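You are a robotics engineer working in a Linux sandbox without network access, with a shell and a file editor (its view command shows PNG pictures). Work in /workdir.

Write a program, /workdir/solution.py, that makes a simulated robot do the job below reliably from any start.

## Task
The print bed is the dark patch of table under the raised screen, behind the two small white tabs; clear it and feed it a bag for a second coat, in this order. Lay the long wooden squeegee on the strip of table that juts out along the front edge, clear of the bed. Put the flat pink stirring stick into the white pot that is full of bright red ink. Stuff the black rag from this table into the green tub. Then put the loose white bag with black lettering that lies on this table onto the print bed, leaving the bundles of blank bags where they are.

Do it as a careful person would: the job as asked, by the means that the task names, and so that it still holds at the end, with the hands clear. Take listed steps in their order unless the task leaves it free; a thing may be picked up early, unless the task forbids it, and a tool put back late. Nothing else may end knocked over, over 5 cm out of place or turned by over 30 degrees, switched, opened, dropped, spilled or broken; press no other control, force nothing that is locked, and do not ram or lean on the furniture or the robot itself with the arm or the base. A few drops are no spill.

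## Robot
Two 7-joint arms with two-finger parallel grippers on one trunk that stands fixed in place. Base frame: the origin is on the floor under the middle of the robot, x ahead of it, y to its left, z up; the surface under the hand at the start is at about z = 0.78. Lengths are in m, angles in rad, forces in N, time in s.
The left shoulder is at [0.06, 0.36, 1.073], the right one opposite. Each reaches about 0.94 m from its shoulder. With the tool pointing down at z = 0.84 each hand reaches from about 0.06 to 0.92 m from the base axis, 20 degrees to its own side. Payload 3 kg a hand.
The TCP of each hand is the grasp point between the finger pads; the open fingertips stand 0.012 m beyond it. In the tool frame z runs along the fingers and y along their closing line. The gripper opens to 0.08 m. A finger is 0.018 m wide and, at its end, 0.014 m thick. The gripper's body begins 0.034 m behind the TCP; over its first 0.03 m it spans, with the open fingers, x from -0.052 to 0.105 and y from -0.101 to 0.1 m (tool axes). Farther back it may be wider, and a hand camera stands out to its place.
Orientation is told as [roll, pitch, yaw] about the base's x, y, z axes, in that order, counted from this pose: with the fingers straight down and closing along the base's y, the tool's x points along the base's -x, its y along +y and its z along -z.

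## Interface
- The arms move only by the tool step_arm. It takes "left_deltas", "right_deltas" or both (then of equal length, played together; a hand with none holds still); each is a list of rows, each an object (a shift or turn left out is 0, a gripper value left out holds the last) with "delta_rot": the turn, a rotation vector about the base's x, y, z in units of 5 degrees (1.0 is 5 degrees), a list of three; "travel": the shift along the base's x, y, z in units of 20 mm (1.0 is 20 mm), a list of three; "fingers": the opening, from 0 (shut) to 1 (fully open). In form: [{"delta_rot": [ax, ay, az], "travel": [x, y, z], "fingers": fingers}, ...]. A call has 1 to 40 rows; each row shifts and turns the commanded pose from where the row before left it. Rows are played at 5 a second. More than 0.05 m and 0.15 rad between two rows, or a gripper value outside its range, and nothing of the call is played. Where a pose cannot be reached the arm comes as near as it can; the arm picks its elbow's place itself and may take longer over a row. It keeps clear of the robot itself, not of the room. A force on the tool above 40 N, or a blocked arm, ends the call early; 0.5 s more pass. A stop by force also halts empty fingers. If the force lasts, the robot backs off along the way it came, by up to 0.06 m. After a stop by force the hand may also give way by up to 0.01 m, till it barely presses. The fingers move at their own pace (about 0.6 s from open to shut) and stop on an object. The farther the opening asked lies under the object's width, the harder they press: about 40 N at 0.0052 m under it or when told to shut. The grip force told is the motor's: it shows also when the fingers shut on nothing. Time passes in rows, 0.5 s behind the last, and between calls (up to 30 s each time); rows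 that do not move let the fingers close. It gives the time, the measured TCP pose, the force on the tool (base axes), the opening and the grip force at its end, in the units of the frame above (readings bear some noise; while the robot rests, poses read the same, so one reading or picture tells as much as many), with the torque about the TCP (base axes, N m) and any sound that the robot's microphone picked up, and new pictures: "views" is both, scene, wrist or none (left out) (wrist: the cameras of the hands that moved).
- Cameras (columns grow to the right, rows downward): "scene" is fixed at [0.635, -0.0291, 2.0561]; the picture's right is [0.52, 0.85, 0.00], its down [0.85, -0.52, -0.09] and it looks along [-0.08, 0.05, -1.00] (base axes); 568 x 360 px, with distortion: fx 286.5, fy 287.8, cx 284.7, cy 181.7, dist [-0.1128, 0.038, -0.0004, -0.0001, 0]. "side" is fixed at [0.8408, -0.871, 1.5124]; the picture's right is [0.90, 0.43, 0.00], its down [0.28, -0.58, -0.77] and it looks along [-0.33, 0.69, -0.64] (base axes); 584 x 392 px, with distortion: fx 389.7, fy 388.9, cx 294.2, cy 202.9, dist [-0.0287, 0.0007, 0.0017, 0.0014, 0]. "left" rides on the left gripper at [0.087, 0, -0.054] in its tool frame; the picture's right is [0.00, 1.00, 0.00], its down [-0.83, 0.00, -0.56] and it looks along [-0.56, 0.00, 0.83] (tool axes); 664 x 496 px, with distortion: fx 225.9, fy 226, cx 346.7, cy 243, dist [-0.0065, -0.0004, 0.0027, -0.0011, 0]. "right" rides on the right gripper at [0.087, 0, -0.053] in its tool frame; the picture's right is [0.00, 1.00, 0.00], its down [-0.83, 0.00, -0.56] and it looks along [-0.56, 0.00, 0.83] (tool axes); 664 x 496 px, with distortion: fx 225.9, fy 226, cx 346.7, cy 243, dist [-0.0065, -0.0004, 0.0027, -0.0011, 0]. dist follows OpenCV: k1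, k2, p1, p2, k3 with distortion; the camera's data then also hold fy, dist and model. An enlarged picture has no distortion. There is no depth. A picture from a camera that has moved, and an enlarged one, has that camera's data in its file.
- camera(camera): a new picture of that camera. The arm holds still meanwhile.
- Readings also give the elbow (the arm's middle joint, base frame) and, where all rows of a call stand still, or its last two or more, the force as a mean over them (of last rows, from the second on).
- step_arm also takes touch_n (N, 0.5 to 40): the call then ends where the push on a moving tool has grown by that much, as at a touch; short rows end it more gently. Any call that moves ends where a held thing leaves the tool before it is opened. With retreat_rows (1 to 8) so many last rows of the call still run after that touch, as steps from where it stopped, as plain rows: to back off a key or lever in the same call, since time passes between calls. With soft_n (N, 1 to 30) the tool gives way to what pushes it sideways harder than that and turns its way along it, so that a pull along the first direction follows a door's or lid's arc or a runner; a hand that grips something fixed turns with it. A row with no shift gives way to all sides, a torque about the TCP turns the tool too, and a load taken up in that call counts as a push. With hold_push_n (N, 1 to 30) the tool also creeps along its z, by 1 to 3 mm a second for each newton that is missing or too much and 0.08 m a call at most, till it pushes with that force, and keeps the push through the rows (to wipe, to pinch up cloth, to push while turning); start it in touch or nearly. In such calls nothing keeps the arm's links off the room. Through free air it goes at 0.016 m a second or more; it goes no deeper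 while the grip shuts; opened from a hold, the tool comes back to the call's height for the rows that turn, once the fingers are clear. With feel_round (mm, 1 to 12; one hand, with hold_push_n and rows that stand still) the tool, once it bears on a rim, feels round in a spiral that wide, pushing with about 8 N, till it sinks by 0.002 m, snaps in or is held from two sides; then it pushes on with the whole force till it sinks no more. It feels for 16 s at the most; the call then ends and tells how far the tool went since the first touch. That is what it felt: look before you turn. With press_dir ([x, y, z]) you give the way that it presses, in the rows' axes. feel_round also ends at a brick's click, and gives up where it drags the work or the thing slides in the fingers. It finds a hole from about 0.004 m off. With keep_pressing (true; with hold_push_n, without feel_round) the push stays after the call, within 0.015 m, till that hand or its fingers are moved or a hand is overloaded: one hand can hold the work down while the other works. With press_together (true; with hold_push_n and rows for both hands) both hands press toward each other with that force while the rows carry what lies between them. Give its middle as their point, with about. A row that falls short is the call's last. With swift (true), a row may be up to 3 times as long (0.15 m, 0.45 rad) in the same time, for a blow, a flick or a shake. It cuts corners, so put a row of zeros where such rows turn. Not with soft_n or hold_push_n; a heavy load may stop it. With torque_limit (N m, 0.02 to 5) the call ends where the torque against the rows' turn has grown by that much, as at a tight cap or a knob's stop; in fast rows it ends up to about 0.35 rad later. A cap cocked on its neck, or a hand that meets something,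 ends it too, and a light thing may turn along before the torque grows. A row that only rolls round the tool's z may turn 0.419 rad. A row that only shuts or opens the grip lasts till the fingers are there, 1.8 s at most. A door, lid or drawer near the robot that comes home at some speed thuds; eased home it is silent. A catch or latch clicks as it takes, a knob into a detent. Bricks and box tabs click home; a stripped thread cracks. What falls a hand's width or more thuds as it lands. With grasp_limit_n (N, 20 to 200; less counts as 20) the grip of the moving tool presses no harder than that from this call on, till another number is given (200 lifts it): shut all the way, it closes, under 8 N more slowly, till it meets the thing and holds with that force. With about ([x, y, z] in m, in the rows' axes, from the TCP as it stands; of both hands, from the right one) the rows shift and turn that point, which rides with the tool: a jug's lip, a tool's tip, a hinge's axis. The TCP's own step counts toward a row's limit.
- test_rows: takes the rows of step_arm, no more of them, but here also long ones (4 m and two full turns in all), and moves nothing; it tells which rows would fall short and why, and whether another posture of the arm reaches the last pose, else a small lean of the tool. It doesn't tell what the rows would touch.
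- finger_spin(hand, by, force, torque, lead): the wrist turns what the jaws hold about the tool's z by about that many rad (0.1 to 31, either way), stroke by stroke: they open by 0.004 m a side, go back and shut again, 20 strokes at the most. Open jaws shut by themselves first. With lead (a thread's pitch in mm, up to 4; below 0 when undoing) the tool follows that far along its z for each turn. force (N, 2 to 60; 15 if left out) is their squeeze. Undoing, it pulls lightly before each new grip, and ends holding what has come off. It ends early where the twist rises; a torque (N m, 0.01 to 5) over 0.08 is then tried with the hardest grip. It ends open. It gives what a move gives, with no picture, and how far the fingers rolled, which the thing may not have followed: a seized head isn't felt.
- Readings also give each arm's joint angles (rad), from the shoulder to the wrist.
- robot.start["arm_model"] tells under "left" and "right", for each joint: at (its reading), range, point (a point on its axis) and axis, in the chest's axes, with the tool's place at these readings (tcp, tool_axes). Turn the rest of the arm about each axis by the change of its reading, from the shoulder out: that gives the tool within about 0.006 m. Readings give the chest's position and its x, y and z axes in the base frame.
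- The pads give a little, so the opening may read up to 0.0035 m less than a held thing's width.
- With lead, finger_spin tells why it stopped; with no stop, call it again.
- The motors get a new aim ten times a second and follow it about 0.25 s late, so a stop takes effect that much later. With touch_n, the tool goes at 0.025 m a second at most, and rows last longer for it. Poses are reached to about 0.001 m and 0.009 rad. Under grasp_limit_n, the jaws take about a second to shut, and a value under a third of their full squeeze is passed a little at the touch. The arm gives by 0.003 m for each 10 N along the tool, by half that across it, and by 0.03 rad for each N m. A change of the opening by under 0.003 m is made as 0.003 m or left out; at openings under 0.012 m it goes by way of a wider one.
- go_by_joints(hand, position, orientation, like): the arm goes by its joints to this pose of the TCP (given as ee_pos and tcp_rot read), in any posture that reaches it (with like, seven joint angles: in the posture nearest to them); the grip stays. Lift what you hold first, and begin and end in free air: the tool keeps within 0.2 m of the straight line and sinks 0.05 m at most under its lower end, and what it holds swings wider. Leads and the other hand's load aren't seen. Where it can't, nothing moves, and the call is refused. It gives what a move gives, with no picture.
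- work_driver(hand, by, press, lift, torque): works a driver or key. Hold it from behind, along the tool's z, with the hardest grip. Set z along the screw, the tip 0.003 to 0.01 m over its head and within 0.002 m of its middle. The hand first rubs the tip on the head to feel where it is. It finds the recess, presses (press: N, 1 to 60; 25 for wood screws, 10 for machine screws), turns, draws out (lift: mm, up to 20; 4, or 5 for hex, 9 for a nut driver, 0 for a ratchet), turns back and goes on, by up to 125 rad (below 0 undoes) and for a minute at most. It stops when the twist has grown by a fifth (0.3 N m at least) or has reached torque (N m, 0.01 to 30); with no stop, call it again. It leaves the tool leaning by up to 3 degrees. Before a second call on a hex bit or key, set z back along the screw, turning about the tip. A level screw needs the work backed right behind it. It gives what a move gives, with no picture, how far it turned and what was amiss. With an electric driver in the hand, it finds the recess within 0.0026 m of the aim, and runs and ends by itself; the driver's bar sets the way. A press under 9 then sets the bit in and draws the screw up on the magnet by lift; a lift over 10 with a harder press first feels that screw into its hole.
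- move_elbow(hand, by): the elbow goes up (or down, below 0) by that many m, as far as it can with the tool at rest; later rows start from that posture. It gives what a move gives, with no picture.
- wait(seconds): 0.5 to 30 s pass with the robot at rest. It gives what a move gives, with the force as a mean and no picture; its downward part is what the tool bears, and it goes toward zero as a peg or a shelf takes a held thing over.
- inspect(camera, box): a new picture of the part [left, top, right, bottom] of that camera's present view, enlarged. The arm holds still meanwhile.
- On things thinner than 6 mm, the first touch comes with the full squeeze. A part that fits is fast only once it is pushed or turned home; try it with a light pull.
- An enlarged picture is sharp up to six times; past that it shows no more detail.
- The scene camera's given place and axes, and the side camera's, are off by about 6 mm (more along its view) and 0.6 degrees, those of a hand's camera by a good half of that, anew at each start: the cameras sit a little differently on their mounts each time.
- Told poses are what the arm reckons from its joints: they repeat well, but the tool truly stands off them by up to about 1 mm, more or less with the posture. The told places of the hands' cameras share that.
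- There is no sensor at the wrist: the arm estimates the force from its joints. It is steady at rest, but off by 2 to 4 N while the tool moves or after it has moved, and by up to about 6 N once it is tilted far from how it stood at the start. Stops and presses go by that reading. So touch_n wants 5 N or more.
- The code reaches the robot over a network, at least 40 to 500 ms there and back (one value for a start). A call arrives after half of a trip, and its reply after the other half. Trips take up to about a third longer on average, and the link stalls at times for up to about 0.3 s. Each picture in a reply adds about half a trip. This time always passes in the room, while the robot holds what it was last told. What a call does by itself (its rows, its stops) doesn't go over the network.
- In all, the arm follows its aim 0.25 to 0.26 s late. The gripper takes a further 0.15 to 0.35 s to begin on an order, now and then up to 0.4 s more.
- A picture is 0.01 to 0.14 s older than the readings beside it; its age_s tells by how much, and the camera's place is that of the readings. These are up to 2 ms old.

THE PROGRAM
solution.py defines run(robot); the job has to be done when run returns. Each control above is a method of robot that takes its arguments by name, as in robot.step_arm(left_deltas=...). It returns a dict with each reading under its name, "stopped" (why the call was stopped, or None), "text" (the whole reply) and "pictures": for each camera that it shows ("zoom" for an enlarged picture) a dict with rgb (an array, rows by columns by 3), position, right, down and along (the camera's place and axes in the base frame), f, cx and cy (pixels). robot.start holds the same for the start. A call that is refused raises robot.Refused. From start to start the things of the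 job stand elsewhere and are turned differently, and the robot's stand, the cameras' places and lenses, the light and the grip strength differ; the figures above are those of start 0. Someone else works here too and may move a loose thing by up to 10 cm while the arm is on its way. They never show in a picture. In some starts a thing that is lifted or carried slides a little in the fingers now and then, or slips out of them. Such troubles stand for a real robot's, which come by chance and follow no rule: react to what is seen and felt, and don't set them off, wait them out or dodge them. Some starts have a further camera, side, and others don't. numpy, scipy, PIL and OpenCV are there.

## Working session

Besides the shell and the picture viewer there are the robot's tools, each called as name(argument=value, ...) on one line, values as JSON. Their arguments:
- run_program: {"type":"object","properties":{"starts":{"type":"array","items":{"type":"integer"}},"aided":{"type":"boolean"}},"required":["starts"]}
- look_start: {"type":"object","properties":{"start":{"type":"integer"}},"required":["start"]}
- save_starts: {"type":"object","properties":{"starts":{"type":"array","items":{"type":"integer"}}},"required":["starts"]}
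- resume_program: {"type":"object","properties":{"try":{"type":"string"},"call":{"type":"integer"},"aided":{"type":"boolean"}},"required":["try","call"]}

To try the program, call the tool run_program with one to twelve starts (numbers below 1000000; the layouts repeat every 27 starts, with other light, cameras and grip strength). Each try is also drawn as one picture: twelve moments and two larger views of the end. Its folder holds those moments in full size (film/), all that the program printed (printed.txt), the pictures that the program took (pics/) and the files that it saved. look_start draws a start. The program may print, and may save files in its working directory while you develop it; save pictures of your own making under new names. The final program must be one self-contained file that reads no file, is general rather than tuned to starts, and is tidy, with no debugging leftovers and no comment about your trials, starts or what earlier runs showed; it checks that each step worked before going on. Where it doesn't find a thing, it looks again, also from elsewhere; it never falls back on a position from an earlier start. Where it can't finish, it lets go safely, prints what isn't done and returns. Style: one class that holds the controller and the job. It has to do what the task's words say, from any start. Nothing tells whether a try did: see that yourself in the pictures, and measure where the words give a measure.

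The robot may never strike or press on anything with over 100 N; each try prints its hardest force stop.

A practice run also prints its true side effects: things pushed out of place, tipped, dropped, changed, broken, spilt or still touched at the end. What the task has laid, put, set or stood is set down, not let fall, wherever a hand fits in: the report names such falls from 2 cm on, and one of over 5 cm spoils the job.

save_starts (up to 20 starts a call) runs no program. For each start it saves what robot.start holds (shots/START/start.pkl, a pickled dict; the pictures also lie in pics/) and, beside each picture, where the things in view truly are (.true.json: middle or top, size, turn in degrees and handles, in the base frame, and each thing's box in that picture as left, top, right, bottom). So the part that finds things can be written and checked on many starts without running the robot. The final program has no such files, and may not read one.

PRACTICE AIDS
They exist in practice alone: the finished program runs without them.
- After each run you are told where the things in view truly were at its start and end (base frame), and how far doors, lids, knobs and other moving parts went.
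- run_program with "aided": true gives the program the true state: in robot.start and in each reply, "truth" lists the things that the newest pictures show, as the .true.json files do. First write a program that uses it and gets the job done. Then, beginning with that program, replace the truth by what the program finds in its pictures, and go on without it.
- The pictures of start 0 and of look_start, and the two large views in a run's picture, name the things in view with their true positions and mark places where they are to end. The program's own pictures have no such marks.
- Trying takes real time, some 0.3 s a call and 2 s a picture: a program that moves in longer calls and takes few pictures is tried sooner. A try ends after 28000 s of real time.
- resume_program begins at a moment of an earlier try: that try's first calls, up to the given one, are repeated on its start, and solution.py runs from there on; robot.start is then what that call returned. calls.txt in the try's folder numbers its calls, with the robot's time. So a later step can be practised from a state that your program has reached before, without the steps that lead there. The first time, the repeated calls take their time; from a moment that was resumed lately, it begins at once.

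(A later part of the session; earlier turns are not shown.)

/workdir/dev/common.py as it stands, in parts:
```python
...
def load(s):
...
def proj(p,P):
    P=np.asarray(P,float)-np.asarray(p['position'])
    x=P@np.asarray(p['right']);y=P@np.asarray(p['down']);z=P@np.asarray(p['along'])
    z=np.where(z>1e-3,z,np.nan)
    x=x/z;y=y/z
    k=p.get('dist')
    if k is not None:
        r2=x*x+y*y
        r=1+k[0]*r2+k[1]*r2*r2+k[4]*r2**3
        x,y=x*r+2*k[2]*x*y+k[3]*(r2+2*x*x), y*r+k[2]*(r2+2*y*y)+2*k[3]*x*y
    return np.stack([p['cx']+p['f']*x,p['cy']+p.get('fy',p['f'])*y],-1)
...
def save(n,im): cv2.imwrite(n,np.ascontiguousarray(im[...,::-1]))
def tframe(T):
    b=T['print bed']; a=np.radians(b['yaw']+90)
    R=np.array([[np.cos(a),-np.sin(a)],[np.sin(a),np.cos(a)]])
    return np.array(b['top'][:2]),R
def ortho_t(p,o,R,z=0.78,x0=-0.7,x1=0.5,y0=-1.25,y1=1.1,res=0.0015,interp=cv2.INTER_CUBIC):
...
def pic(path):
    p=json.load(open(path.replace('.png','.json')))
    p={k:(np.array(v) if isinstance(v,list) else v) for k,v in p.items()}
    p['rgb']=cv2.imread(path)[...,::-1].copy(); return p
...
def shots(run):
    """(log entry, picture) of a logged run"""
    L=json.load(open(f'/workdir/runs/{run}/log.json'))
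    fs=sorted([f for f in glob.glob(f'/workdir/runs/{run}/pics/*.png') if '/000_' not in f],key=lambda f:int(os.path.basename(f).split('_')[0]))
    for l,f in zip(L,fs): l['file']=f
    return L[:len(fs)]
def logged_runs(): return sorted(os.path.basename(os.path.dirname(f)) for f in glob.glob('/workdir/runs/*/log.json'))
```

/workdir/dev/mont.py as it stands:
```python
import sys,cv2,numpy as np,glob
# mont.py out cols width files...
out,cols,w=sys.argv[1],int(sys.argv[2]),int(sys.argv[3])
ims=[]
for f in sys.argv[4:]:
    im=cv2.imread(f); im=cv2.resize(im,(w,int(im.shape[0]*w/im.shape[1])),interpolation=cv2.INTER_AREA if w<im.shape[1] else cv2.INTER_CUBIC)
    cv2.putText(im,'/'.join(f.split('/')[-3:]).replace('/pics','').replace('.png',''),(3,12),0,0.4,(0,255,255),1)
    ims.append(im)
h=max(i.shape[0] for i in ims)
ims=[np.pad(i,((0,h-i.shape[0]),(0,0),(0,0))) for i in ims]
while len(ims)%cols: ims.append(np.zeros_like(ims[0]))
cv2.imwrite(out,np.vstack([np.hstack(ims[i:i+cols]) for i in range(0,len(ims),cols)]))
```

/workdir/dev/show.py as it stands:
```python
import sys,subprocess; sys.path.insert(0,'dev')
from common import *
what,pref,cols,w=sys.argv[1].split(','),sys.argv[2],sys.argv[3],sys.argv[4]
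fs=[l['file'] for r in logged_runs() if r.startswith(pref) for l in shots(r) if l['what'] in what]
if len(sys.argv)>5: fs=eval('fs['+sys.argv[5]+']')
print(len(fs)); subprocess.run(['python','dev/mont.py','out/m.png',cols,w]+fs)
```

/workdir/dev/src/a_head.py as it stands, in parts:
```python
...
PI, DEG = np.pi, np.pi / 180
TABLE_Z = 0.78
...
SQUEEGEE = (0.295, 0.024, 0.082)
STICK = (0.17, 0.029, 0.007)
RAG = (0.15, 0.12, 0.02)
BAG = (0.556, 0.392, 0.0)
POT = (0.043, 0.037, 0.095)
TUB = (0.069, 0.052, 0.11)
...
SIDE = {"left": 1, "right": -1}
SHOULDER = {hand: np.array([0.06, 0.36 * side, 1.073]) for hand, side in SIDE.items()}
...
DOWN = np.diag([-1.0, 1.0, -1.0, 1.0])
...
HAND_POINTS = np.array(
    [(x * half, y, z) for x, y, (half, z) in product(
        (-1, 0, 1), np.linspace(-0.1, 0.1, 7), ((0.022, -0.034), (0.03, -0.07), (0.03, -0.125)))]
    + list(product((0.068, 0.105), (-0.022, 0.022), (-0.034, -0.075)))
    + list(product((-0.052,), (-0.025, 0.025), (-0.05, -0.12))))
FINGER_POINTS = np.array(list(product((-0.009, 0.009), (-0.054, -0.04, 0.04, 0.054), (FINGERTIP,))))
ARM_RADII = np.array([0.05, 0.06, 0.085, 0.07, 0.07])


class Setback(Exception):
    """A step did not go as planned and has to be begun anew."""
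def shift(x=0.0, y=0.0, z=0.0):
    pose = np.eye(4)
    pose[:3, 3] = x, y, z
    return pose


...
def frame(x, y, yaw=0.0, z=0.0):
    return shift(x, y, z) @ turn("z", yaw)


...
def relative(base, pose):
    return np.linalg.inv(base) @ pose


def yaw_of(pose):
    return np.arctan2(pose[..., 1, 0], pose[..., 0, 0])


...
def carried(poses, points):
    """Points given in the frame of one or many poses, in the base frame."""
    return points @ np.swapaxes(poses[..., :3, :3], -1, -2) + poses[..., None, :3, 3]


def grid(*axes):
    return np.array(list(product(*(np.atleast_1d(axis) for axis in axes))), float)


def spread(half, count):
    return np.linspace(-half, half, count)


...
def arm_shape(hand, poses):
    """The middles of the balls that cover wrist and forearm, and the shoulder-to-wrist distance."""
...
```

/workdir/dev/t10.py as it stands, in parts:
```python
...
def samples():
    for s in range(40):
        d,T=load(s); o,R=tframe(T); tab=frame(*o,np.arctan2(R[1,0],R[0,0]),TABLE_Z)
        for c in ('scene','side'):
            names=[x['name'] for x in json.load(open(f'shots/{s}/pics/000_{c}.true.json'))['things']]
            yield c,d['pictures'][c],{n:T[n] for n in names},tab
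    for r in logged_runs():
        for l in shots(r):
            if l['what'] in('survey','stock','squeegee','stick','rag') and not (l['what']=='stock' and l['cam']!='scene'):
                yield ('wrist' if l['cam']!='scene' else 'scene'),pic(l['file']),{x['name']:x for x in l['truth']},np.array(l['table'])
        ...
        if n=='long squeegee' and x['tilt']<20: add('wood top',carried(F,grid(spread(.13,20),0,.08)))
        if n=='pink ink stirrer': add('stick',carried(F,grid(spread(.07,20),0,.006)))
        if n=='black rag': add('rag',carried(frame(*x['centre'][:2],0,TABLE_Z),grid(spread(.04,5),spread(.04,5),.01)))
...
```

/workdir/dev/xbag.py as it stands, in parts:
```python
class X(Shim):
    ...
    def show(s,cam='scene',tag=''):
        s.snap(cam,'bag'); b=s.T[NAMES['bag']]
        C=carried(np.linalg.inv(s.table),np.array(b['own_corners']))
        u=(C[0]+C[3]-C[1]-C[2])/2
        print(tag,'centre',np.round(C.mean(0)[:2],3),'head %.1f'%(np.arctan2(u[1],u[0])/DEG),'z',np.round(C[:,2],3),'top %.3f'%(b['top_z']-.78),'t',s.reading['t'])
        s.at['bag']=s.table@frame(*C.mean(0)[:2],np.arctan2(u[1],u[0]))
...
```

View /workdir/out/m.png

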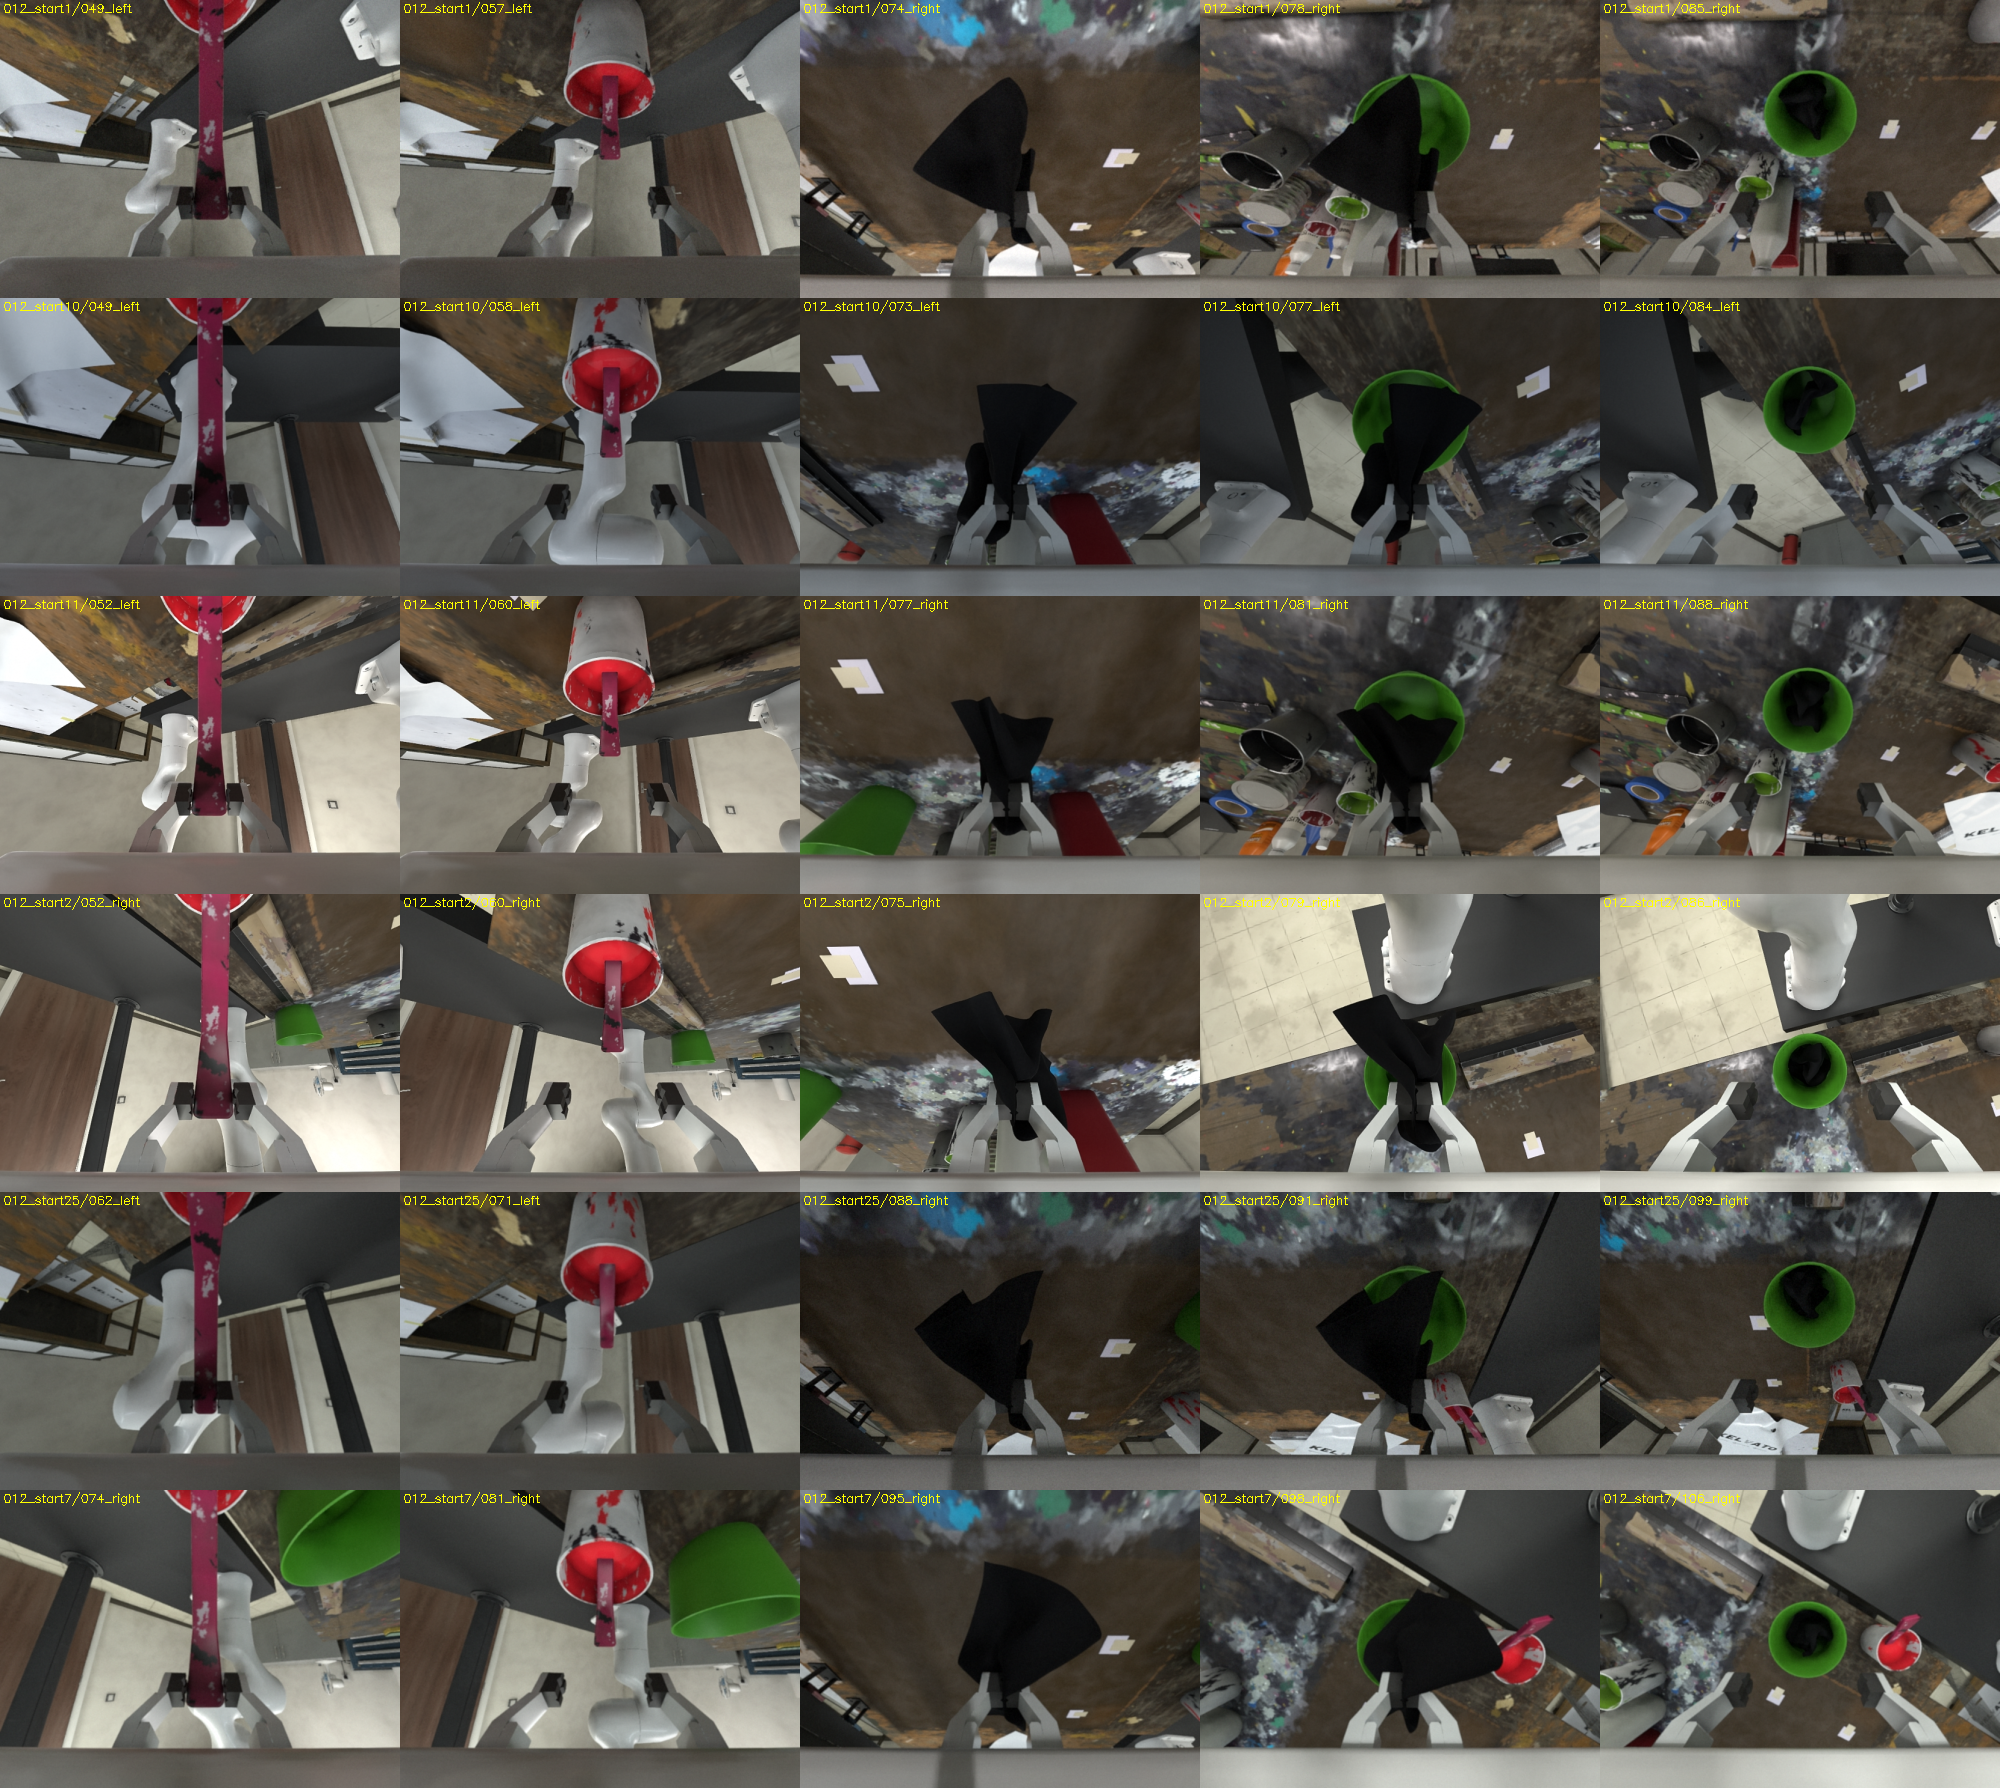

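```bash
cd /workdir
cat > dev/t11.py <<'E'
import sys; sys.path.insert(0,'dev')
from common import *
ims=[]
for r in ['012_start1','012_start7','012_start25']:
    l=[l for l in shots(r) if l['what']=='stick'][-1]; p=pic(l['file']); x=l['all']['pink ink stirrer']; a=np.radians(x['yaw'])+np.pi/2
    R=np.array([[np.cos(a),-np.sin(a)],[np.sin(a),np.cos(a)]])
    im,ok=ortho_t(p,np.array(x['centre'][:2]),R,z=0.786,x0=-0.03,x1=0.03,y0=-0.1,y1=0.1,res=0.0002); im=im.copy()
    for y in np.arange(-0.09,0.1,0.01):
        c=int(round((0.1-y)/0.0002)); cv2.putText(im,'%d'%round(-y*100),(c-8,15),0,0.4,(0,255,0))
        for xx in (-.02,-.01,0,.01,.02): cv2.circle(im,(c,int(round((0.03-xx)/0.0002))),1,(0,255,0),-1)
    ims.append(im)
A=np.vstack(ims); ims=[]
for r,f in [('012_start25','015_left'),('012_start11','060_left'),('012_start2','075_right')]:
    p=pic(f'runs/{r}/pics/{f}.png'); T=np.array(shots(r)[-1]['table'])
    if r=='012_start11': p=pic(f'runs/{r}/pics/088_right.png')
    im,ok=ortho_t(p,T[:2,3],T[:2,:2],z=0.78,x0=-0.29,x1=-0.17,y0=-0.2,y1=0.2,res=0.0004); im=im.copy()
    for y in np.arange(-0.18,0.2,0.02):
        c=int(round((0.2-y)/0.0004)); cv2.putText(im,'%d'%round(y*100),(c-8,15),0,0.4,(0,255,0))
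        for xx in np.arange(-.28,-.17,.02): cv2.circle(im,(c,int(round((-.17-xx)/0.0004))),1,(0,255,0),-1)
    ims.append(im[:300,:1000])
save('out/m.png',np.hstack([A,np.vstack(ims)]))
E
python dev/t11.py
```

```text
(no output)
```

View /workdir/out/m.png

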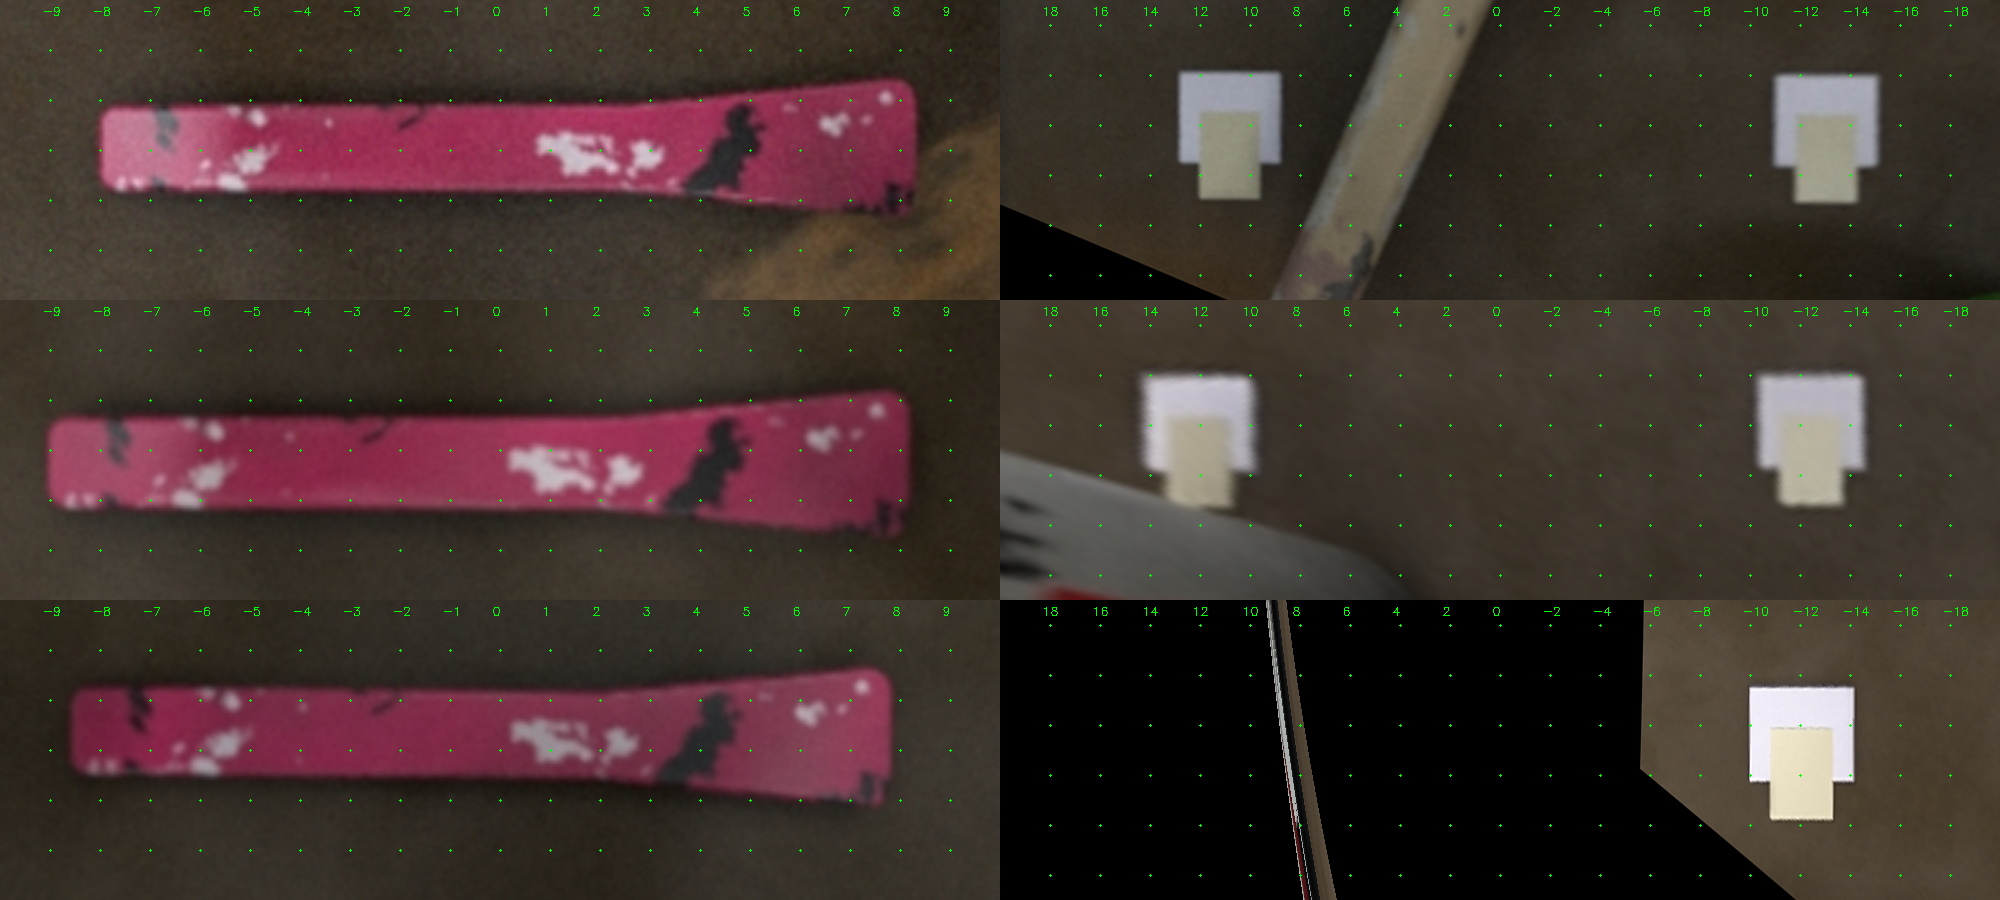

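```bash
cd /workdir && cat > dev/src/b_sight.py <<'E'
def ramp(value, low, high):
    return np.clip((value - low) / (high - low), 0, 1)


def frames(places):
    """The frames on the table of many (x, y, yaw)."""
    poses = np.tile(shift(z=TABLE_Z), (len(places), 1, 1))
    poses[:, :2, 3] = places[:, :2]
    poses[:, 0, 0] = poses[:, 1, 1] = np.cos(places[:, 2])
    poses[:, 1, 0], poses[:, 0, 1] = np.sin(places[:, 2]), -np.sin(places[:, 2])
    return poses


def place_of(pose):
    return np.array([*pose[:2, 3], yaw_of(pose)])


def project(view, points):
    """The pixels of points; those behind the camera fall outside the picture."""
    spots = points.astype(np.float32) @ view["matrix"][:, :3].T + view["matrix"][:, 3]
    return np.clip(spots[..., :2] / np.maximum(spots[..., 2:], 1e-3), -4000, 4000)


def sample(view, cue, points):
    """How well the picture has the colour at these points, and whether they are in sight."""
    pixels = project(view, points).reshape(-1, 2)
    pixels = np.resize(pixels, (-(-len(pixels) // 1000), 1000, 2))
    values = cv2.remap(cv2.merge([view[cue], view["seen"]]), pixels, None, cv2.INTER_LINEAR)
    values = values.reshape(-1, 2)[:points[..., 0].size].reshape(*points.shape[:-1], 2)
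    return values[..., 0], values[..., 1] > 0.9


def make_view(picture, covers=(), correction=np.eye(4)):
    """A picture's projection and its maps of the colours that matter, each from 0 to 1.

    Whatever lies behind the convex point sets in covers counts as not seen.
    """
    lens = np.array([[picture["f"], 0, picture["cx"]],
                     [0, picture.get("fy", picture["f"]), picture["cy"]], [0, 0, 1]])
    rgb = np.asarray(picture["rgb"], np.float32)
    pixels = cv2.undistort(np.dstack([rgb, np.ones_like(rgb[..., 0])]), lens,
                           np.array(picture.get("dist", np.zeros(5)), float))
    camera = np.eye(4)
    camera[:3] = np.array([picture[key] for key in ("right", "down", "along", "position")]).T
    camera = correction @ camera
    view = {"eye": camera[:3, 3], "matrix": np.float32(lens @ np.linalg.inv(camera)[:3]),
            "seen": pixels[..., 3].copy()}
    for cover in covers:
        hull = cv2.convexHull(project(view, cover).astype(np.int32))
        cv2.fillConvexPoly(view["seen"], hull, 0)
        cv2.polylines(view["seen"], [hull], True, 0, 14)
    logs = np.log(cv2.GaussianBlur(pixels[..., :3], (0, 0), 0.7) + 4)
    light, red, blue = logs.mean(-1), logs[..., 0] - logs[..., 1], logs[..., 2] - logs[..., 1]
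    brown = (view["seen"] > 0.9) & (np.abs(red - 0.13) < 0.08) & (np.abs(blue + 0.19) < 0.08)
    light -= np.percentile(light[brown], 30) if brown.sum() > 1000 else np.median(light)
    hue = blue / np.maximum(red, 0.1)
    grey = ramp(np.abs(red), 0.3, 0.18) * ramp(np.abs(blue), 0.4, 0.25)
    view.update(
        light=ramp(light, 0.35, 0.95),
        white=ramp(light, 0.6, 0.95) * grey,
        black=ramp(light, -0.35, -0.7) * grey * ramp(blue - red, -0.25, -0.1),
        rubber=ramp(blue - red, -0.22, -0.08) * grey,
        wood=(ramp(light, 0.1, 0.6) * ramp(light, 1.25, 1.05) * ramp(blue - red, -0.5, -0.36)
              * ramp(blue - red, 0.05, -0.1) * ramp(red, -0.1, 0)),
        pink=ramp(red, 0.2, 0.45) * ramp(hue, 0.17, 0.28) * ramp(light, -0.9, -0.6),
        red=ramp(red, 0.5, 1.0) * ramp(hue, 0.3, 0.22) * ramp(light, -0.8, -0.45),
        green=ramp(red, -0.2, -0.5) * ramp(blue, -0.3, -0.7))
    view["print"] = cv2.morphologyEx(view["white"], cv2.MORPH_BLACKHAT, np.ones((15, 15)))
    return view


def hand_covers(pose, opening):
    """The parts of a hand that are in its own camera's way."""
    body = grid((-0.05, 0.022), spread(0.2, 2), -0.034)
    fingers = [np.vstack([grid(spread(0.011, 2), opening / 2 + np.array([0, 0.015]), (-0.01, 0.013)),
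                          grid(spread(0.016, 2), opening / 2 + np.array([0.01, 0.05]), -0.034)])
               * (1, side, 1) for side in (-1, 1)]
    return [carried(pose, part) for part in (body, *fingers)]


def outline(corners, height, count=64):
    """Points spaced evenly round an anticlockwise polygon, and their outward normals."""
    corners = np.array(corners, float)
    edges = np.roll(corners, -1, 0) - corners
    lengths = np.linalg.norm(edges, axis=1)
    along = (np.arange(count) + 0.5) / count * lengths.sum()
    index = np.searchsorted(lengths.cumsum(), along)
    way = edges[index] / lengths[index, None]
    points = corners[index] + way * (along - lengths.cumsum()[index] + lengths[index])[:, None]
    return np.c_[points, np.full(count, height)], np.c_[way[:, 1], -way[:, 0], np.zeros(count)]


def rectangle(length, width, y=0.0):
    return np.array([(1, -1), (1, 1), (-1, 1), (-1, -1)]) * (length / 2, width / 2) + (0, y)


def circle(radius, count=24):
    angles = np.arange(count) * 2 * PI / count
    return radius * np.c_[np.cos(angles), np.sin(angles)]


def shape(cue, corners, top, margin, turns, least, foot=None, marks=()):
    """How a thing looks: of that colour within its outline, and not so beyond it.

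    The outline lies at the height top and, where its wall is seen, at foot (scale, height).
    The thing looks the same after turns; it counts as found from the score least on.
    Marks are (colour, weight, points) that also belong to it.
    """
    points, normals = outline(corners, top)
    feet = None if foot is None else points * (foot[0], foot[0], 0) + (0, 0, foot[1])
    return dict(cue=cue, points=points, normals=normals, feet=feet, margin=margin, turns=turns,
                least=least, marks=marks)


STICK_HALF = [(-STICK[0] / 2, -0.009), (0.025, -0.009), (STICK[0] / 2, -STICK[1] / 2)]
SHAPES = {
    "squeegee": shape("wood", rectangle(*SQUEEGEE[:2]), 0.075, 0.007, PI, 0.3, foot=(1, 0.04)),
    "lying squeegee": shape(
        "wood", rectangle(SQUEEGEE[0], 0.047, 0.0175), 0.02, 0.008, 2 * PI, 0.3,
        marks=[("rubber", 0.25, grid(spread(0.13, 12), (-0.034, -0.024), 0.012))]),
    "stick": shape("pink", STICK_HALF + [(x, -y) for x, y in STICK_HALF[::-1]], 0.005, 0.005,
                   2 * PI, 0.3),
    "rag": shape("black", rectangle(0.135, 0.115), 0.008, 0.03, PI, 0.3),
    "pot": shape("red", circle(POT[0] - 0.004), POT[2], 0.012, 0, 0.3),
    "tub": shape("green", circle(TUB[0]), TUB[2], 0.012, 0, 0.3, foot=(TUB[1] / TUB[0], 0)),
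    "bag": shape(
        "white", rectangle(*BAG[:2]), 0.002, 0.014, 2 * PI, 0.2,
        marks=[("print", 0.4, grid((-0.036, -0.022, -0.008), spread(0.15, 16), 0.002)),
               ("print", 0.1, grid(-0.209, spread(0.03, 5), 0.002))]),
}


def likeness(view, look, poses, lay=None):
    """How well a shape in each of the poses matches the view, and how much of it is in sight."""
    def colour(cue, points):
        return sample(view, cue, points if lay is None else lay(points))

    edge = carried(poses, look["points"])
    normals = look["normals"] @ np.swapaxes(poses[:, :3, :3], 1, 2)
    if look["feet"] is not None:
        feet = carried(poses, look["feet"])
        wall = np.cross(np.cross(edge - feet, normals), edge - feet)
        edge = np.where(((view["eye"] - edge) * wall).sum(-1, keepdims=True) > 0, feet, edge)
    score, sight = 0.0, 0.0
    for margin in look["margin"] * np.array([0.35, 1.0]):
        inside, seen_inside = colour(look["cue"], edge - margin * normals)
        outside, seen_outside = colour(look["cue"], edge + margin * normals)
        seen = seen_inside & seen_outside
        score += (seen * (inside - outside - DOUBT)).mean(-1) / 2
        sight += seen.mean(-1) / 2
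    for cue, weight, points in look["marks"]:
        value, seen = colour(cue, carried(poses, points))
        score += weight * (seen * (value - DOUBT)).mean(-1)
    return score, sight


def search(score, seeds, steps, tries=4):
    """The parameters that score highest, sought in ever finer steps round the best seeds."""
    values = np.concatenate([score(part) for part in np.array_split(seeds, len(seeds) // 4000 + 1)])
    offsets = grid(*(spread(step, 5) if step else 0 for step in steps))
    results = []
    for _ in range(tries):
        best = seeds[np.argmax(values)]
        values[(np.abs(seeds - best) <= 2.5 * np.array(steps)).all(1)] = -np.inf
        for scale in 0.55 ** np.arange(6):
            trials = best + scale * offsets
            scores = score(trials)
            best = trials[np.argmax(scores)]
        results.append((scores.max(), best))
    return max(results, key=lambda result: result[0])


def find_shape(view, look, spots, allowed, near=None, lay=None):
    """The (quality, frame) of a shape's best match round spots; near is where it was last."""
    size = np.linalg.norm(look["points"][:, :2], axis=1).max()
    step = 1.6 * look["margin"]
    swing = 1.3 * step / size if look["turns"] else 0

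    def score(places):
        poses = frames(places)
        value = likeness(view, look, poses, lay)[0] - ~allowed(poses[:, :3, 3])
        if near is not None:
            value -= 0.2 * np.minimum(np.linalg.norm(places[:, :2] - near[:2, 3], axis=1), 0.1)
        return value

    spots = spots(step)
    probe = np.r_[circle(0.7 * step, 4), circle(0.04, 8)]
    probe = np.c_[probe, np.full(len(probe), look["points"][0, 2])]
    value, seen = sample(view, look["cue"], spots[:, None] + probe)
    spots = spots[allowed(spots) & ((value * seen).max(1) > 0.4)]
    if not len(spots):
        return 0.0, None
    yaws = np.arange(0, look["turns"], swing) if swing else [0.0]
    seeds = np.c_[np.repeat(spots[:, :2], len(yaws), 0), np.tile(yaws, len(spots))]
    pose = frames(search(score, seeds, (step, step, swing))[1][None])
    value, sight = likeness(view, look, pose, lay)
    return (value[0] + DOUBT * sight[0]) / max(sight[0], 0.4), pose[0]


def find_table(view):
    """The (quality, frame) of the table, by its light and dark parts as seen from above."""
    def area(x0, x1, y0, y1):
        return grid(np.arange(x0, x1, 0.06), np.arange(y0, y1, 0.06), 0)

    light = np.vstack([area(-0.38, 0.35, 0.56, 1.0), area(-0.16, 0.21, 0.4, 0.55),
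                       area(-0.69, -0.56, -1.1, -0.45), area(0.4, 0.53, -1.1, -0.5)])
    dark = np.vstack([area(-0.51, 0.58, -0.24, 0.2), area(-0.51, -0.3, -1.12, -0.5),
                      area(-0.27, 0.35, -1.12, -1.0), area(0.28, 0.35, 0.26, 0.5)])
    edges = [((-0.537, -1.147), (-0.537, -0.4)), ((0.37, -1.147), (-0.537, -1.147)),
             ((0.37, -0.4), (0.37, -1.147)), ((0.23, 0.53), (0.36, 0.53))]

    def rough(places):
        poses = frames(places)
        return sum(sign * (seen * (value - 0.5)).mean(-1) for sign, (value, seen) in (
            (1, sample(view, "light", carried(poses, light))),
            (-1, sample(view, "light", carried(poses, dark)))))

    seeds = grid(np.arange(0.3, 1.2, 0.06), np.arange(-0.8, 0.8, 0.06), np.arange(-1.3, 1.3, 0.1))
    quality, place = search(rough, seeds, (0.06, 0.06, 0.1))
    return quality, frames(place[None])[0]


E
cat > dev/src/a_head_patch.py <<'E'
E
rm dev/src/a_head_patch.py
python - <<'E'
s=open('/workdir/dev/src/a_head.py').read()
s=s.replace('ARM_RADII = np.array([0.05, 0.06, 0.085, 0.07, 0.07])\n','ARM_RADII = np.array([0.05, 0.06, 0.085, 0.07, 0.07])\n\nDOUBT = 0.25                                        # what a point in sight that does not match costs\n')
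s=s.replace("STICK = (0.17, 0.029, 0.007)","STICK = (0.17, 0.028, 0.007)")
open('/workdir/dev/src/a_head.py','w').write(s)
E
cat > dev/v1.py <<'E'
import sys,time; sys.path.insert(0,'dev')
from common import *
exec(open('dev/src/a_head.py').read()); exec(open('dev/src/b_sight.py').read())
def cases():
    for s in range(40):
        d,T=load(s); o,R=tframe(T); yield s,d['pictures']['scene'],frame(*o,np.arctan2(R[1,0],R[0,0]),TABLE_Z)
    for r in logged_runs():
        for l in shots(r):
            if l['what']=='stock' and l['file'].endswith('scene.png'): yield r,pic(l['file']),np.array(l['table'])
for s,p,tab in cases():
    t=time.time(); q,f=find_table(make_view(p)); e=place_of(relative(tab,f))
    print(s,'%.2f'%q,np.round(e*(1000,1000,1/DEG),1),'%.1fs'%(time.time()-t))
E
python dev/v1.py
```

```text
0 0.76 [27.6 45.7  0.7] 0.3s
1 0.77 [-53.2   6.7   3.9] 0.3s
2 0.68 [-146.2   12.3   -4.6] 0.3s
3 0.78 [ 5.3 17.3 -1.4] 0.3s
4 0.75 [ 11.7 -34.6   0.2] 0.3s
5 0.76 [ 7.2 23.9  0. ] 0.3s
6 0.77 [-1.1 28.6  0.7] 0.3s
7 0.75 [-17.9  26.8   0.4] 0.3s
8 0.77 [-1.7 42.1  0.9] 0.3s
9 0.72 [-49.1  33.    2.1] 0.3s
10 0.81 [ 0.8 20.9 -0. ] 0.3s
11 0.77 [ 8.3 13.  -1.3] 0.3s
12 0.79 [ 15.1 -38.1   0.1] 0.3s
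13 0.76 [-33.2  33.    0.4] 0.3s
14 0.80 [-8.5 45.3  1.8] 0.3s
15 0.52 [ 29.9  33.9 -11.6] 0.3s
16 0.72 [28.8  7.  -0.2] 0.3s
17 0.49 [353.6  40.6  25.7] 0.3s
18 0.67 [-25.8  -4.8   2.2] 0.3s
19 0.67 [-0.   8.9  1.3] 0.3s
20 0.68 [ 1.7 49.6 -0.1] 0.3s
21 0.76 [-40.   28.    1.6] 0.3s
22 0.77 [-41.1  25.2   3.2] 0.3s
23 0.83 [ -9.8 -14.4   1.6] 0.3s
24 0.76 [9.5 3.8 0.2] 0.3s
25 0.68 [-2.6 19.8 -1.2] 0.3s
26 0.80 [-0.5 14.2  1.2] 0.3s
27 0.74 [16.2 42.1 -0.2] 0.3s
28 0.73 [-9.6 23.3  0.7] 0.3s
29 0.59 [ 11.2 -73.5   1.9] 0.3s
30 0.76 [17.6 15.7  0.7] 0.3s
31 0.59 [45.   0.8  2.9] 0.3s
32 0.73 [-17.   21.8  -0.4] 0.3s
33 0.78 [14.5  8.6 -0.5] 0.3s
34 0.80 [-2.6 32.1  0.7] 0.3s
35 0.79 [-7.9 58.  -0.4] 0.3s
36 0.78 [ 7.5 -9.6  0.1] 0.3s
37 0.80 [-31.2  14.9   0.1] 0.3s
38 0.73 [ 9.2 13.  -1.7] 0.3s
39 0.76 [-0.5 25.4  1.9] 0.3s
010_start0 0.79 [24.2  4.   1.1] 0.3s
012_start1 0.81 [-33.2  23.3   2.4] 0.3s
012_start10 0.82 [ 0.8 20.9  0.1] 0.3s
012_start11 0.80 [25.9 18.9 -0.5] 0.3s
012_start2 0.77 [ 0.6 15.7  0.4] 0.3s
012_start25 0.81 [-1.1 24.1 -0.9] 0.3s
012_start7 0.78 [-17.9  29.8   0.2] 0.3s
```

```bash
cd /workdir && python - <<'E'
s=open('dev/src/b_sight.py').read()
a=s.index("def find_table(view):")
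s=s[:a]+'''def table_look():
    """The borders between light and dark on the table: its edges, the white paper and the tabs."""
    tab = np.array([(-0.193, -0.02), (-0.193, 0.02), (-0.23, 0.02), (-0.245, 0.012),
                    (-0.245, -0.012), (-0.23, -0.02)])
    parts = [outline(tab + (0, y), 0, 20) for y in (-0.122, 0.122)]
    for a, b in (((-0.537, -1.15), (-0.537, -0.4)), ((0.37, -1.15), (-0.537, -1.15)),
                 ((0.37, -0.4), (0.37, -1.15)), ((0.25, 0.527), (0.36, 0.527)),
                 ((-0.408, 1.0), (-0.408, 0.527))):
        count = int(np.linalg.norm(np.subtract(a, b)) / 0.05) + 2
        parts.append([part[:count] for part in outline([a, b], 0, 2 * count)])
    points, normals = map(np.vstack, zip(*parts))
    return dict(cue="light", points=points, normals=normals, feet=None, margin=0.014, marks=())


def guess_table(view):
    """The (quality, frame) of the table, by its light and dark parts as seen from high above."""
    def area(x0, x1, y0, y1):
        return grid(np.arange(x0, x1, 0.06), np.arange(y0, y1, 0.06), 0)

    light = np.vstack([area(-0.38, 0.35, 0.56, 1.0), area(-0.16, 0.21, 0.4, 0.55),
                       area(-0.69, -0.56, -1.1, -0.45), area(0.4, 0.53, -1.1, -0.5)])
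    dark = np.vstack([area(-0.51, 0.58, -0.24, 0.2), area(-0.51, -0.3, -1.12, -0.5),
                      area(-0.27, 0.35, -1.12, -1.0), area(0.28, 0.35, 0.26, 0.5)])

    def score(places):
        total = 0.0
        for sign, points in ((1, light), (-1, dark)):
            value, seen = sample(view, "light", carried(frames(places), points))
            total += sign * (seen * (value - 0.5)).mean(-1)
        return total

    seeds = grid(np.arange(0.3, 1.2, 0.06), np.arange(-0.8, 0.8, 0.06), np.arange(-1.3, 1.3, 0.1))
    quality, place = search(score, seeds, (0.06, 0.06, 0.1))
    return quality, frames(place[None])[0]


def fit_table(view, guess, reach):
    """The (quality, frame) of the table's borders within reach of a guess."""
    look, start = table_look(), place_of(guess)

    def score(places):
        return likeness(view, look, frames(places))[0] - 0.02 * np.abs(places[:, 2] - start[2]) / reach

    steps = np.arange(-reach, reach + 0.001, 0.012)
    pose = frames(search(score, start + grid(steps, steps, steps), (0.012, 0.012, 0.012))[1][None])
    value, sight = likeness(view, look, pose)
    return (value[0] + DOUBT * sight[0]) / max(sight[0], 0.3), pose[0]


'''
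s=s.replace('''def outline(corners''','''def arm_covers(hand, pose, elbow):
    """Hulls round the links of an arm."""
    joints = [SHOULDER[hand] - (0, 0, 0.3), SHOULDER[hand], elbow, arm_shape(hand, pose)[0][2]]
    ball = 0.06 * np.vstack([np.eye(3), -np.eye(3), grid(*[spread(0.6, 2)] * 3)])
    return ([np.vstack([a + ball, b + ball]) for a, b in zip(joints, joints[1:])]
            + [np.vstack([joints[-1] + ball, carried(pose, np.vstack([HAND_POINTS, FINGER_POINTS]))])])


def outline(corners''')
open('dev/src/b_sight.py','w').write(s)
E
cat > dev/vc.py <<'E'
import sys,time; sys.path.insert(0,'dev')
from common import *
exec(open('dev/src/a_head.py').read()); exec(open('dev/src/b_sight.py').read())
def tcp(r,h):
    p=shift(*r[h+'_ee_pos']); p[:3,:3]=Rotation.from_euler('xyz',r[h+'_tcp_rot']).as_matrix(); return p@DOWN
def covers(r,cam):
    if cam in SIDE: return hand_covers(tcp(r,cam),r[cam+'_width'])
    return [c for h in SIDE for c in arm_covers(h,tcp(r,h),np.array(r[h+'_elbow']))]
def lview(l): return make_view(pic(l['file']),covers(l['reading'],l['cam']))
E
cat > dev/v1.py <<'E'
exec(open('dev/vc.py').read())
def cases():
    for s in range(40):
        d,T=load(s); o,R=tframe(T); yield s,make_view(d['pictures']['scene'],covers(d,'scene')),frame(*o,np.arctan2(R[1,0],R[0,0]),TABLE_Z)
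    for r in logged_runs():
        for l in shots(r):
            if l['what']=='stock' and l['file'].endswith('scene.png'): yield r,lview(l),np.array(l['table'])
E=[]
for s,v,tab in cases():
    t=time.time(); q,f=guess_table(v); e=place_of(relative(tab,f)); q2,f=fit_table(v,f,0.096); e2=place_of(relative(tab,f)); E.append(e2)
    print(s,'%.2f'%q,np.round(e*(1000,1000,1/DEG),1),'%.2f'%q2,np.round(e2*(1000,1000,1/DEG),1),'%.1fs'%(time.time()-t))
print(np.median(E,0))
for r in logged_runs():
    for l in shots(r):
        if l['what'].startswith('survey'):
            tab=np.array(l['table']); q,f=fit_table(lview(l),tab@shift(0.015,-0.02),0.036); print(r,l['what'],'%.2f'%q,np.round(place_of(relative(tab,f))*(1000,1000,1/DEG),1))
E
python dev/v1.py
```

```text
0 0.70 [28.3 46.8  0.7] 0.54 [8.8 5.2 1.1] 0.4s
1 0.70 [-34.4  19.5   1.5] 0.66 [-2.  -9.4 -0.1] 0.4s
2 0.56 [-146.1   10.6   -4.4] 0.48 [-24.2 -27.9  -1.1] 0.4s
3 0.76 [ 8.  16.5 -1.6] 0.68 [-13.8  -5.3   0.9] 0.4s
4 0.66 [15.8 37.2 -1.6] 0.53 [ -3.4 -14.6  -0.4] 0.4s
5 0.71 [54.8 16.8 -5.7] 0.66 [-19.   -6.5  -0.5] 0.4s
6 0.72 [ 2.1 29.3  0.9] 0.60 [-6.7 -4.7  0.6] 0.4s
7 0.73 [-10.2 -25.7   1. ] 0.73 [-11.2  -7.   -0.2] 0.4s
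8 0.76 [18.3 29.5 -0.3] 0.80 [-4.2 -3.9  0.3] 0.4s
9 0.68 [-71.6   8.6   4.1] 0.73 [-11.6  -1.5  -0.2] 0.4s
10 0.80 [-0.3 18.  -0. ] 0.74 [-18.9  -3.6   0.3] 0.4s
11 0.75 [23.7 14.9 -0.6] 0.66 [ 6.1 -3.1 -0.1] 0.4s
12 0.78 [-12.1 -43.1  -0.1] 0.50 [ -1.7 -19.6   0.3] 0.4s
13 0.68 [ 8.  30.6 -0.4] 0.79 [-14.2  -1.2   0.5] 0.4s
14 0.75 [ 4.6 29.9  0.6] 0.68 [-6.6 10.8  0.6] 0.5s
15 0.49 [80.6 22.4 -8.5] 0.53 [-25.6 -48.3  -8.5] 0.4s
16 0.66 [27.5  6.3 -0.3] 0.84 [  3.8 -19.6   0.4] 0.4s
17 0.45 [-366.1  546.2   70. ] 0.10 [-481.   628.7   69.5] 0.4s
18 0.67 [-43.5  11.5   1.9] 0.57 [ -5.8 -22.7  -0.2] 0.4s
19 0.64 [29.9 33.  -0.5] 0.78 [5.6 3.  0.8] 0.4s
20 0.62 [-1.1 54.6 -1.2] 0.82 [-4.5 -6.9  0.2] 0.4s
21 0.69 [-6.9 32.1 -1. ] 0.66 [-11.8 -12.2   0.5] 0.4s
22 0.72 [-40.8  27.4   3.1] 0.76 [-9.4 -3.3  0.4] 0.4s
23 0.80 [ -6.3 -17.9   1.6] 0.73 [-11.4  -8.5   0.8] 0.4s
24 0.70 [ 6.8 11.3 -1.3] 0.78 [ -9.6 -15.8   0.7] 0.4s
25 0.67 [-10.   53.8  -0.7] 0.58 [ -1.7 -10.5  -0.7] 0.4s
26 0.80 [-0.5 14.2  1.2] 0.64 [ -4.  -21.6   0.3] 0.4s
27 0.72 [18.3 45.3 -0.4] 0.70 [-7.3 10.1  0.5] 0.4s
28 0.70 [-4.  31.2 -0.8] 0.67 [-17.3 -20.2   0.3] 0.4s
29 0.53 [ 36.4 -21.1   0.7] 0.54 [-6.4  4.3  0.5] 0.4s
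30 0.74 [13.3 14.5  0.1] 0.61 [-3.9 -6.7  0.3] 0.4s
31 0.53 [66.4 57.7 -6.3] 0.63 [-8.  -7.2 -0.7] 0.4s
32 0.65 [10.   7.1 -0.4] 0.70 [ -8.5 -18.6   0.1] 0.4s
33 0.76 [  3.  -10.3   0.2] 0.64 [ -6.2 -10.3  -0.1] 0.4s
34 0.75 [18.2 -5.1  0. ] 0.68 [ 1.7  5.3 -0.1] 0.4s
35 0.78 [-35.6  22.2   1.1] 0.74 [-5.9 -2.6  0.5] 0.3s
36 0.70 [  9.2 -15.5   0.5] 0.58 [-2.7  6.3 -0.1] 0.3s
37 0.79 [ 1.  10.9 -1.8] 0.74 [-16.8 -11.2   0.3] 0.4s
38 0.70 [ 9.2 13.  -1.7] 0.73 [ -6.9 -16.2   0.5] 0.4s
39 0.74 [-41.4  20.4   1.9] 0.62 [-3.9 -2.2  0.8] 0.3s
010_start0 0.77 [27.2  8.   1.3] 0.55 [9.2 4.7 1.1] 0.3s
012_start1 0.80 [-31.5  22.9   2.5] 0.65 [-1.3 -9.3 -0.2] 0.4s
012_start10 0.78 [ 0.9 20.9  0.1] 0.84 [-20.1  -3.1   0.4] 0.4s
012_start11 0.79 [25.9 18.9 -0.5] 0.70 [ 5.9 -4.1 -0.2] 0.4s
012_start2 0.76 [-3.3 10.1  0.7] 0.55 [-13.4 -23.2  -0.1] 0.4s
012_start25 0.76 [22.3 48.9 -1.4] 0.71 [ -2.9 -10.7  -0.7] 0.4s
012_start7 0.77 [-10.9  28.1   1.3] 0.75 [-10.9  -7.1  -0.2] 0.4s
[-0.00660867 -0.00691904  0.00481817]
012_start1 survey 0.45 [-5.5 -2.2  0. ]
012_start1 survey cleared 0.81 [-7.8 -3.5 -0.2]
012_start10 survey 0.77 [-8.1 -7.6 -0.5]
012_start10 survey cleared 0.82 [-7.5 -7.8 -0.6]
012_start10 survey cleared 0.23 [-7.5 -4.2 -0.2]
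012_start10 survey cleared 0.30 [-12.8  -4.   -0. ]
012_start10 survey cleared 0.37 [-12.4  -7.   -0.7]
012_start10 survey cleared 0.43 [-8.8 -6.4 -0.5]
012_start11 survey 0.69 [-6.1 -5.4 -0.3]
012_start11 survey cleared 0.81 [-6.1 -7.2 -0.6]
012_start2 survey 0.60 [-14.2  -6.   -0.5]
012_start2 survey cleared 0.82 [-11.9  -5.5  -0.5]
012_start25 survey 0.74 [-8.  -8.2 -0.3]
012_start25 survey cleared 0.75 [-9.  -8.4 -0. ]
012_start7 survey 0.80 [-11.8 -13.   -0.9]
012_start7 survey cleared 0.81 [-10.4 -15.1  -0.9]
```

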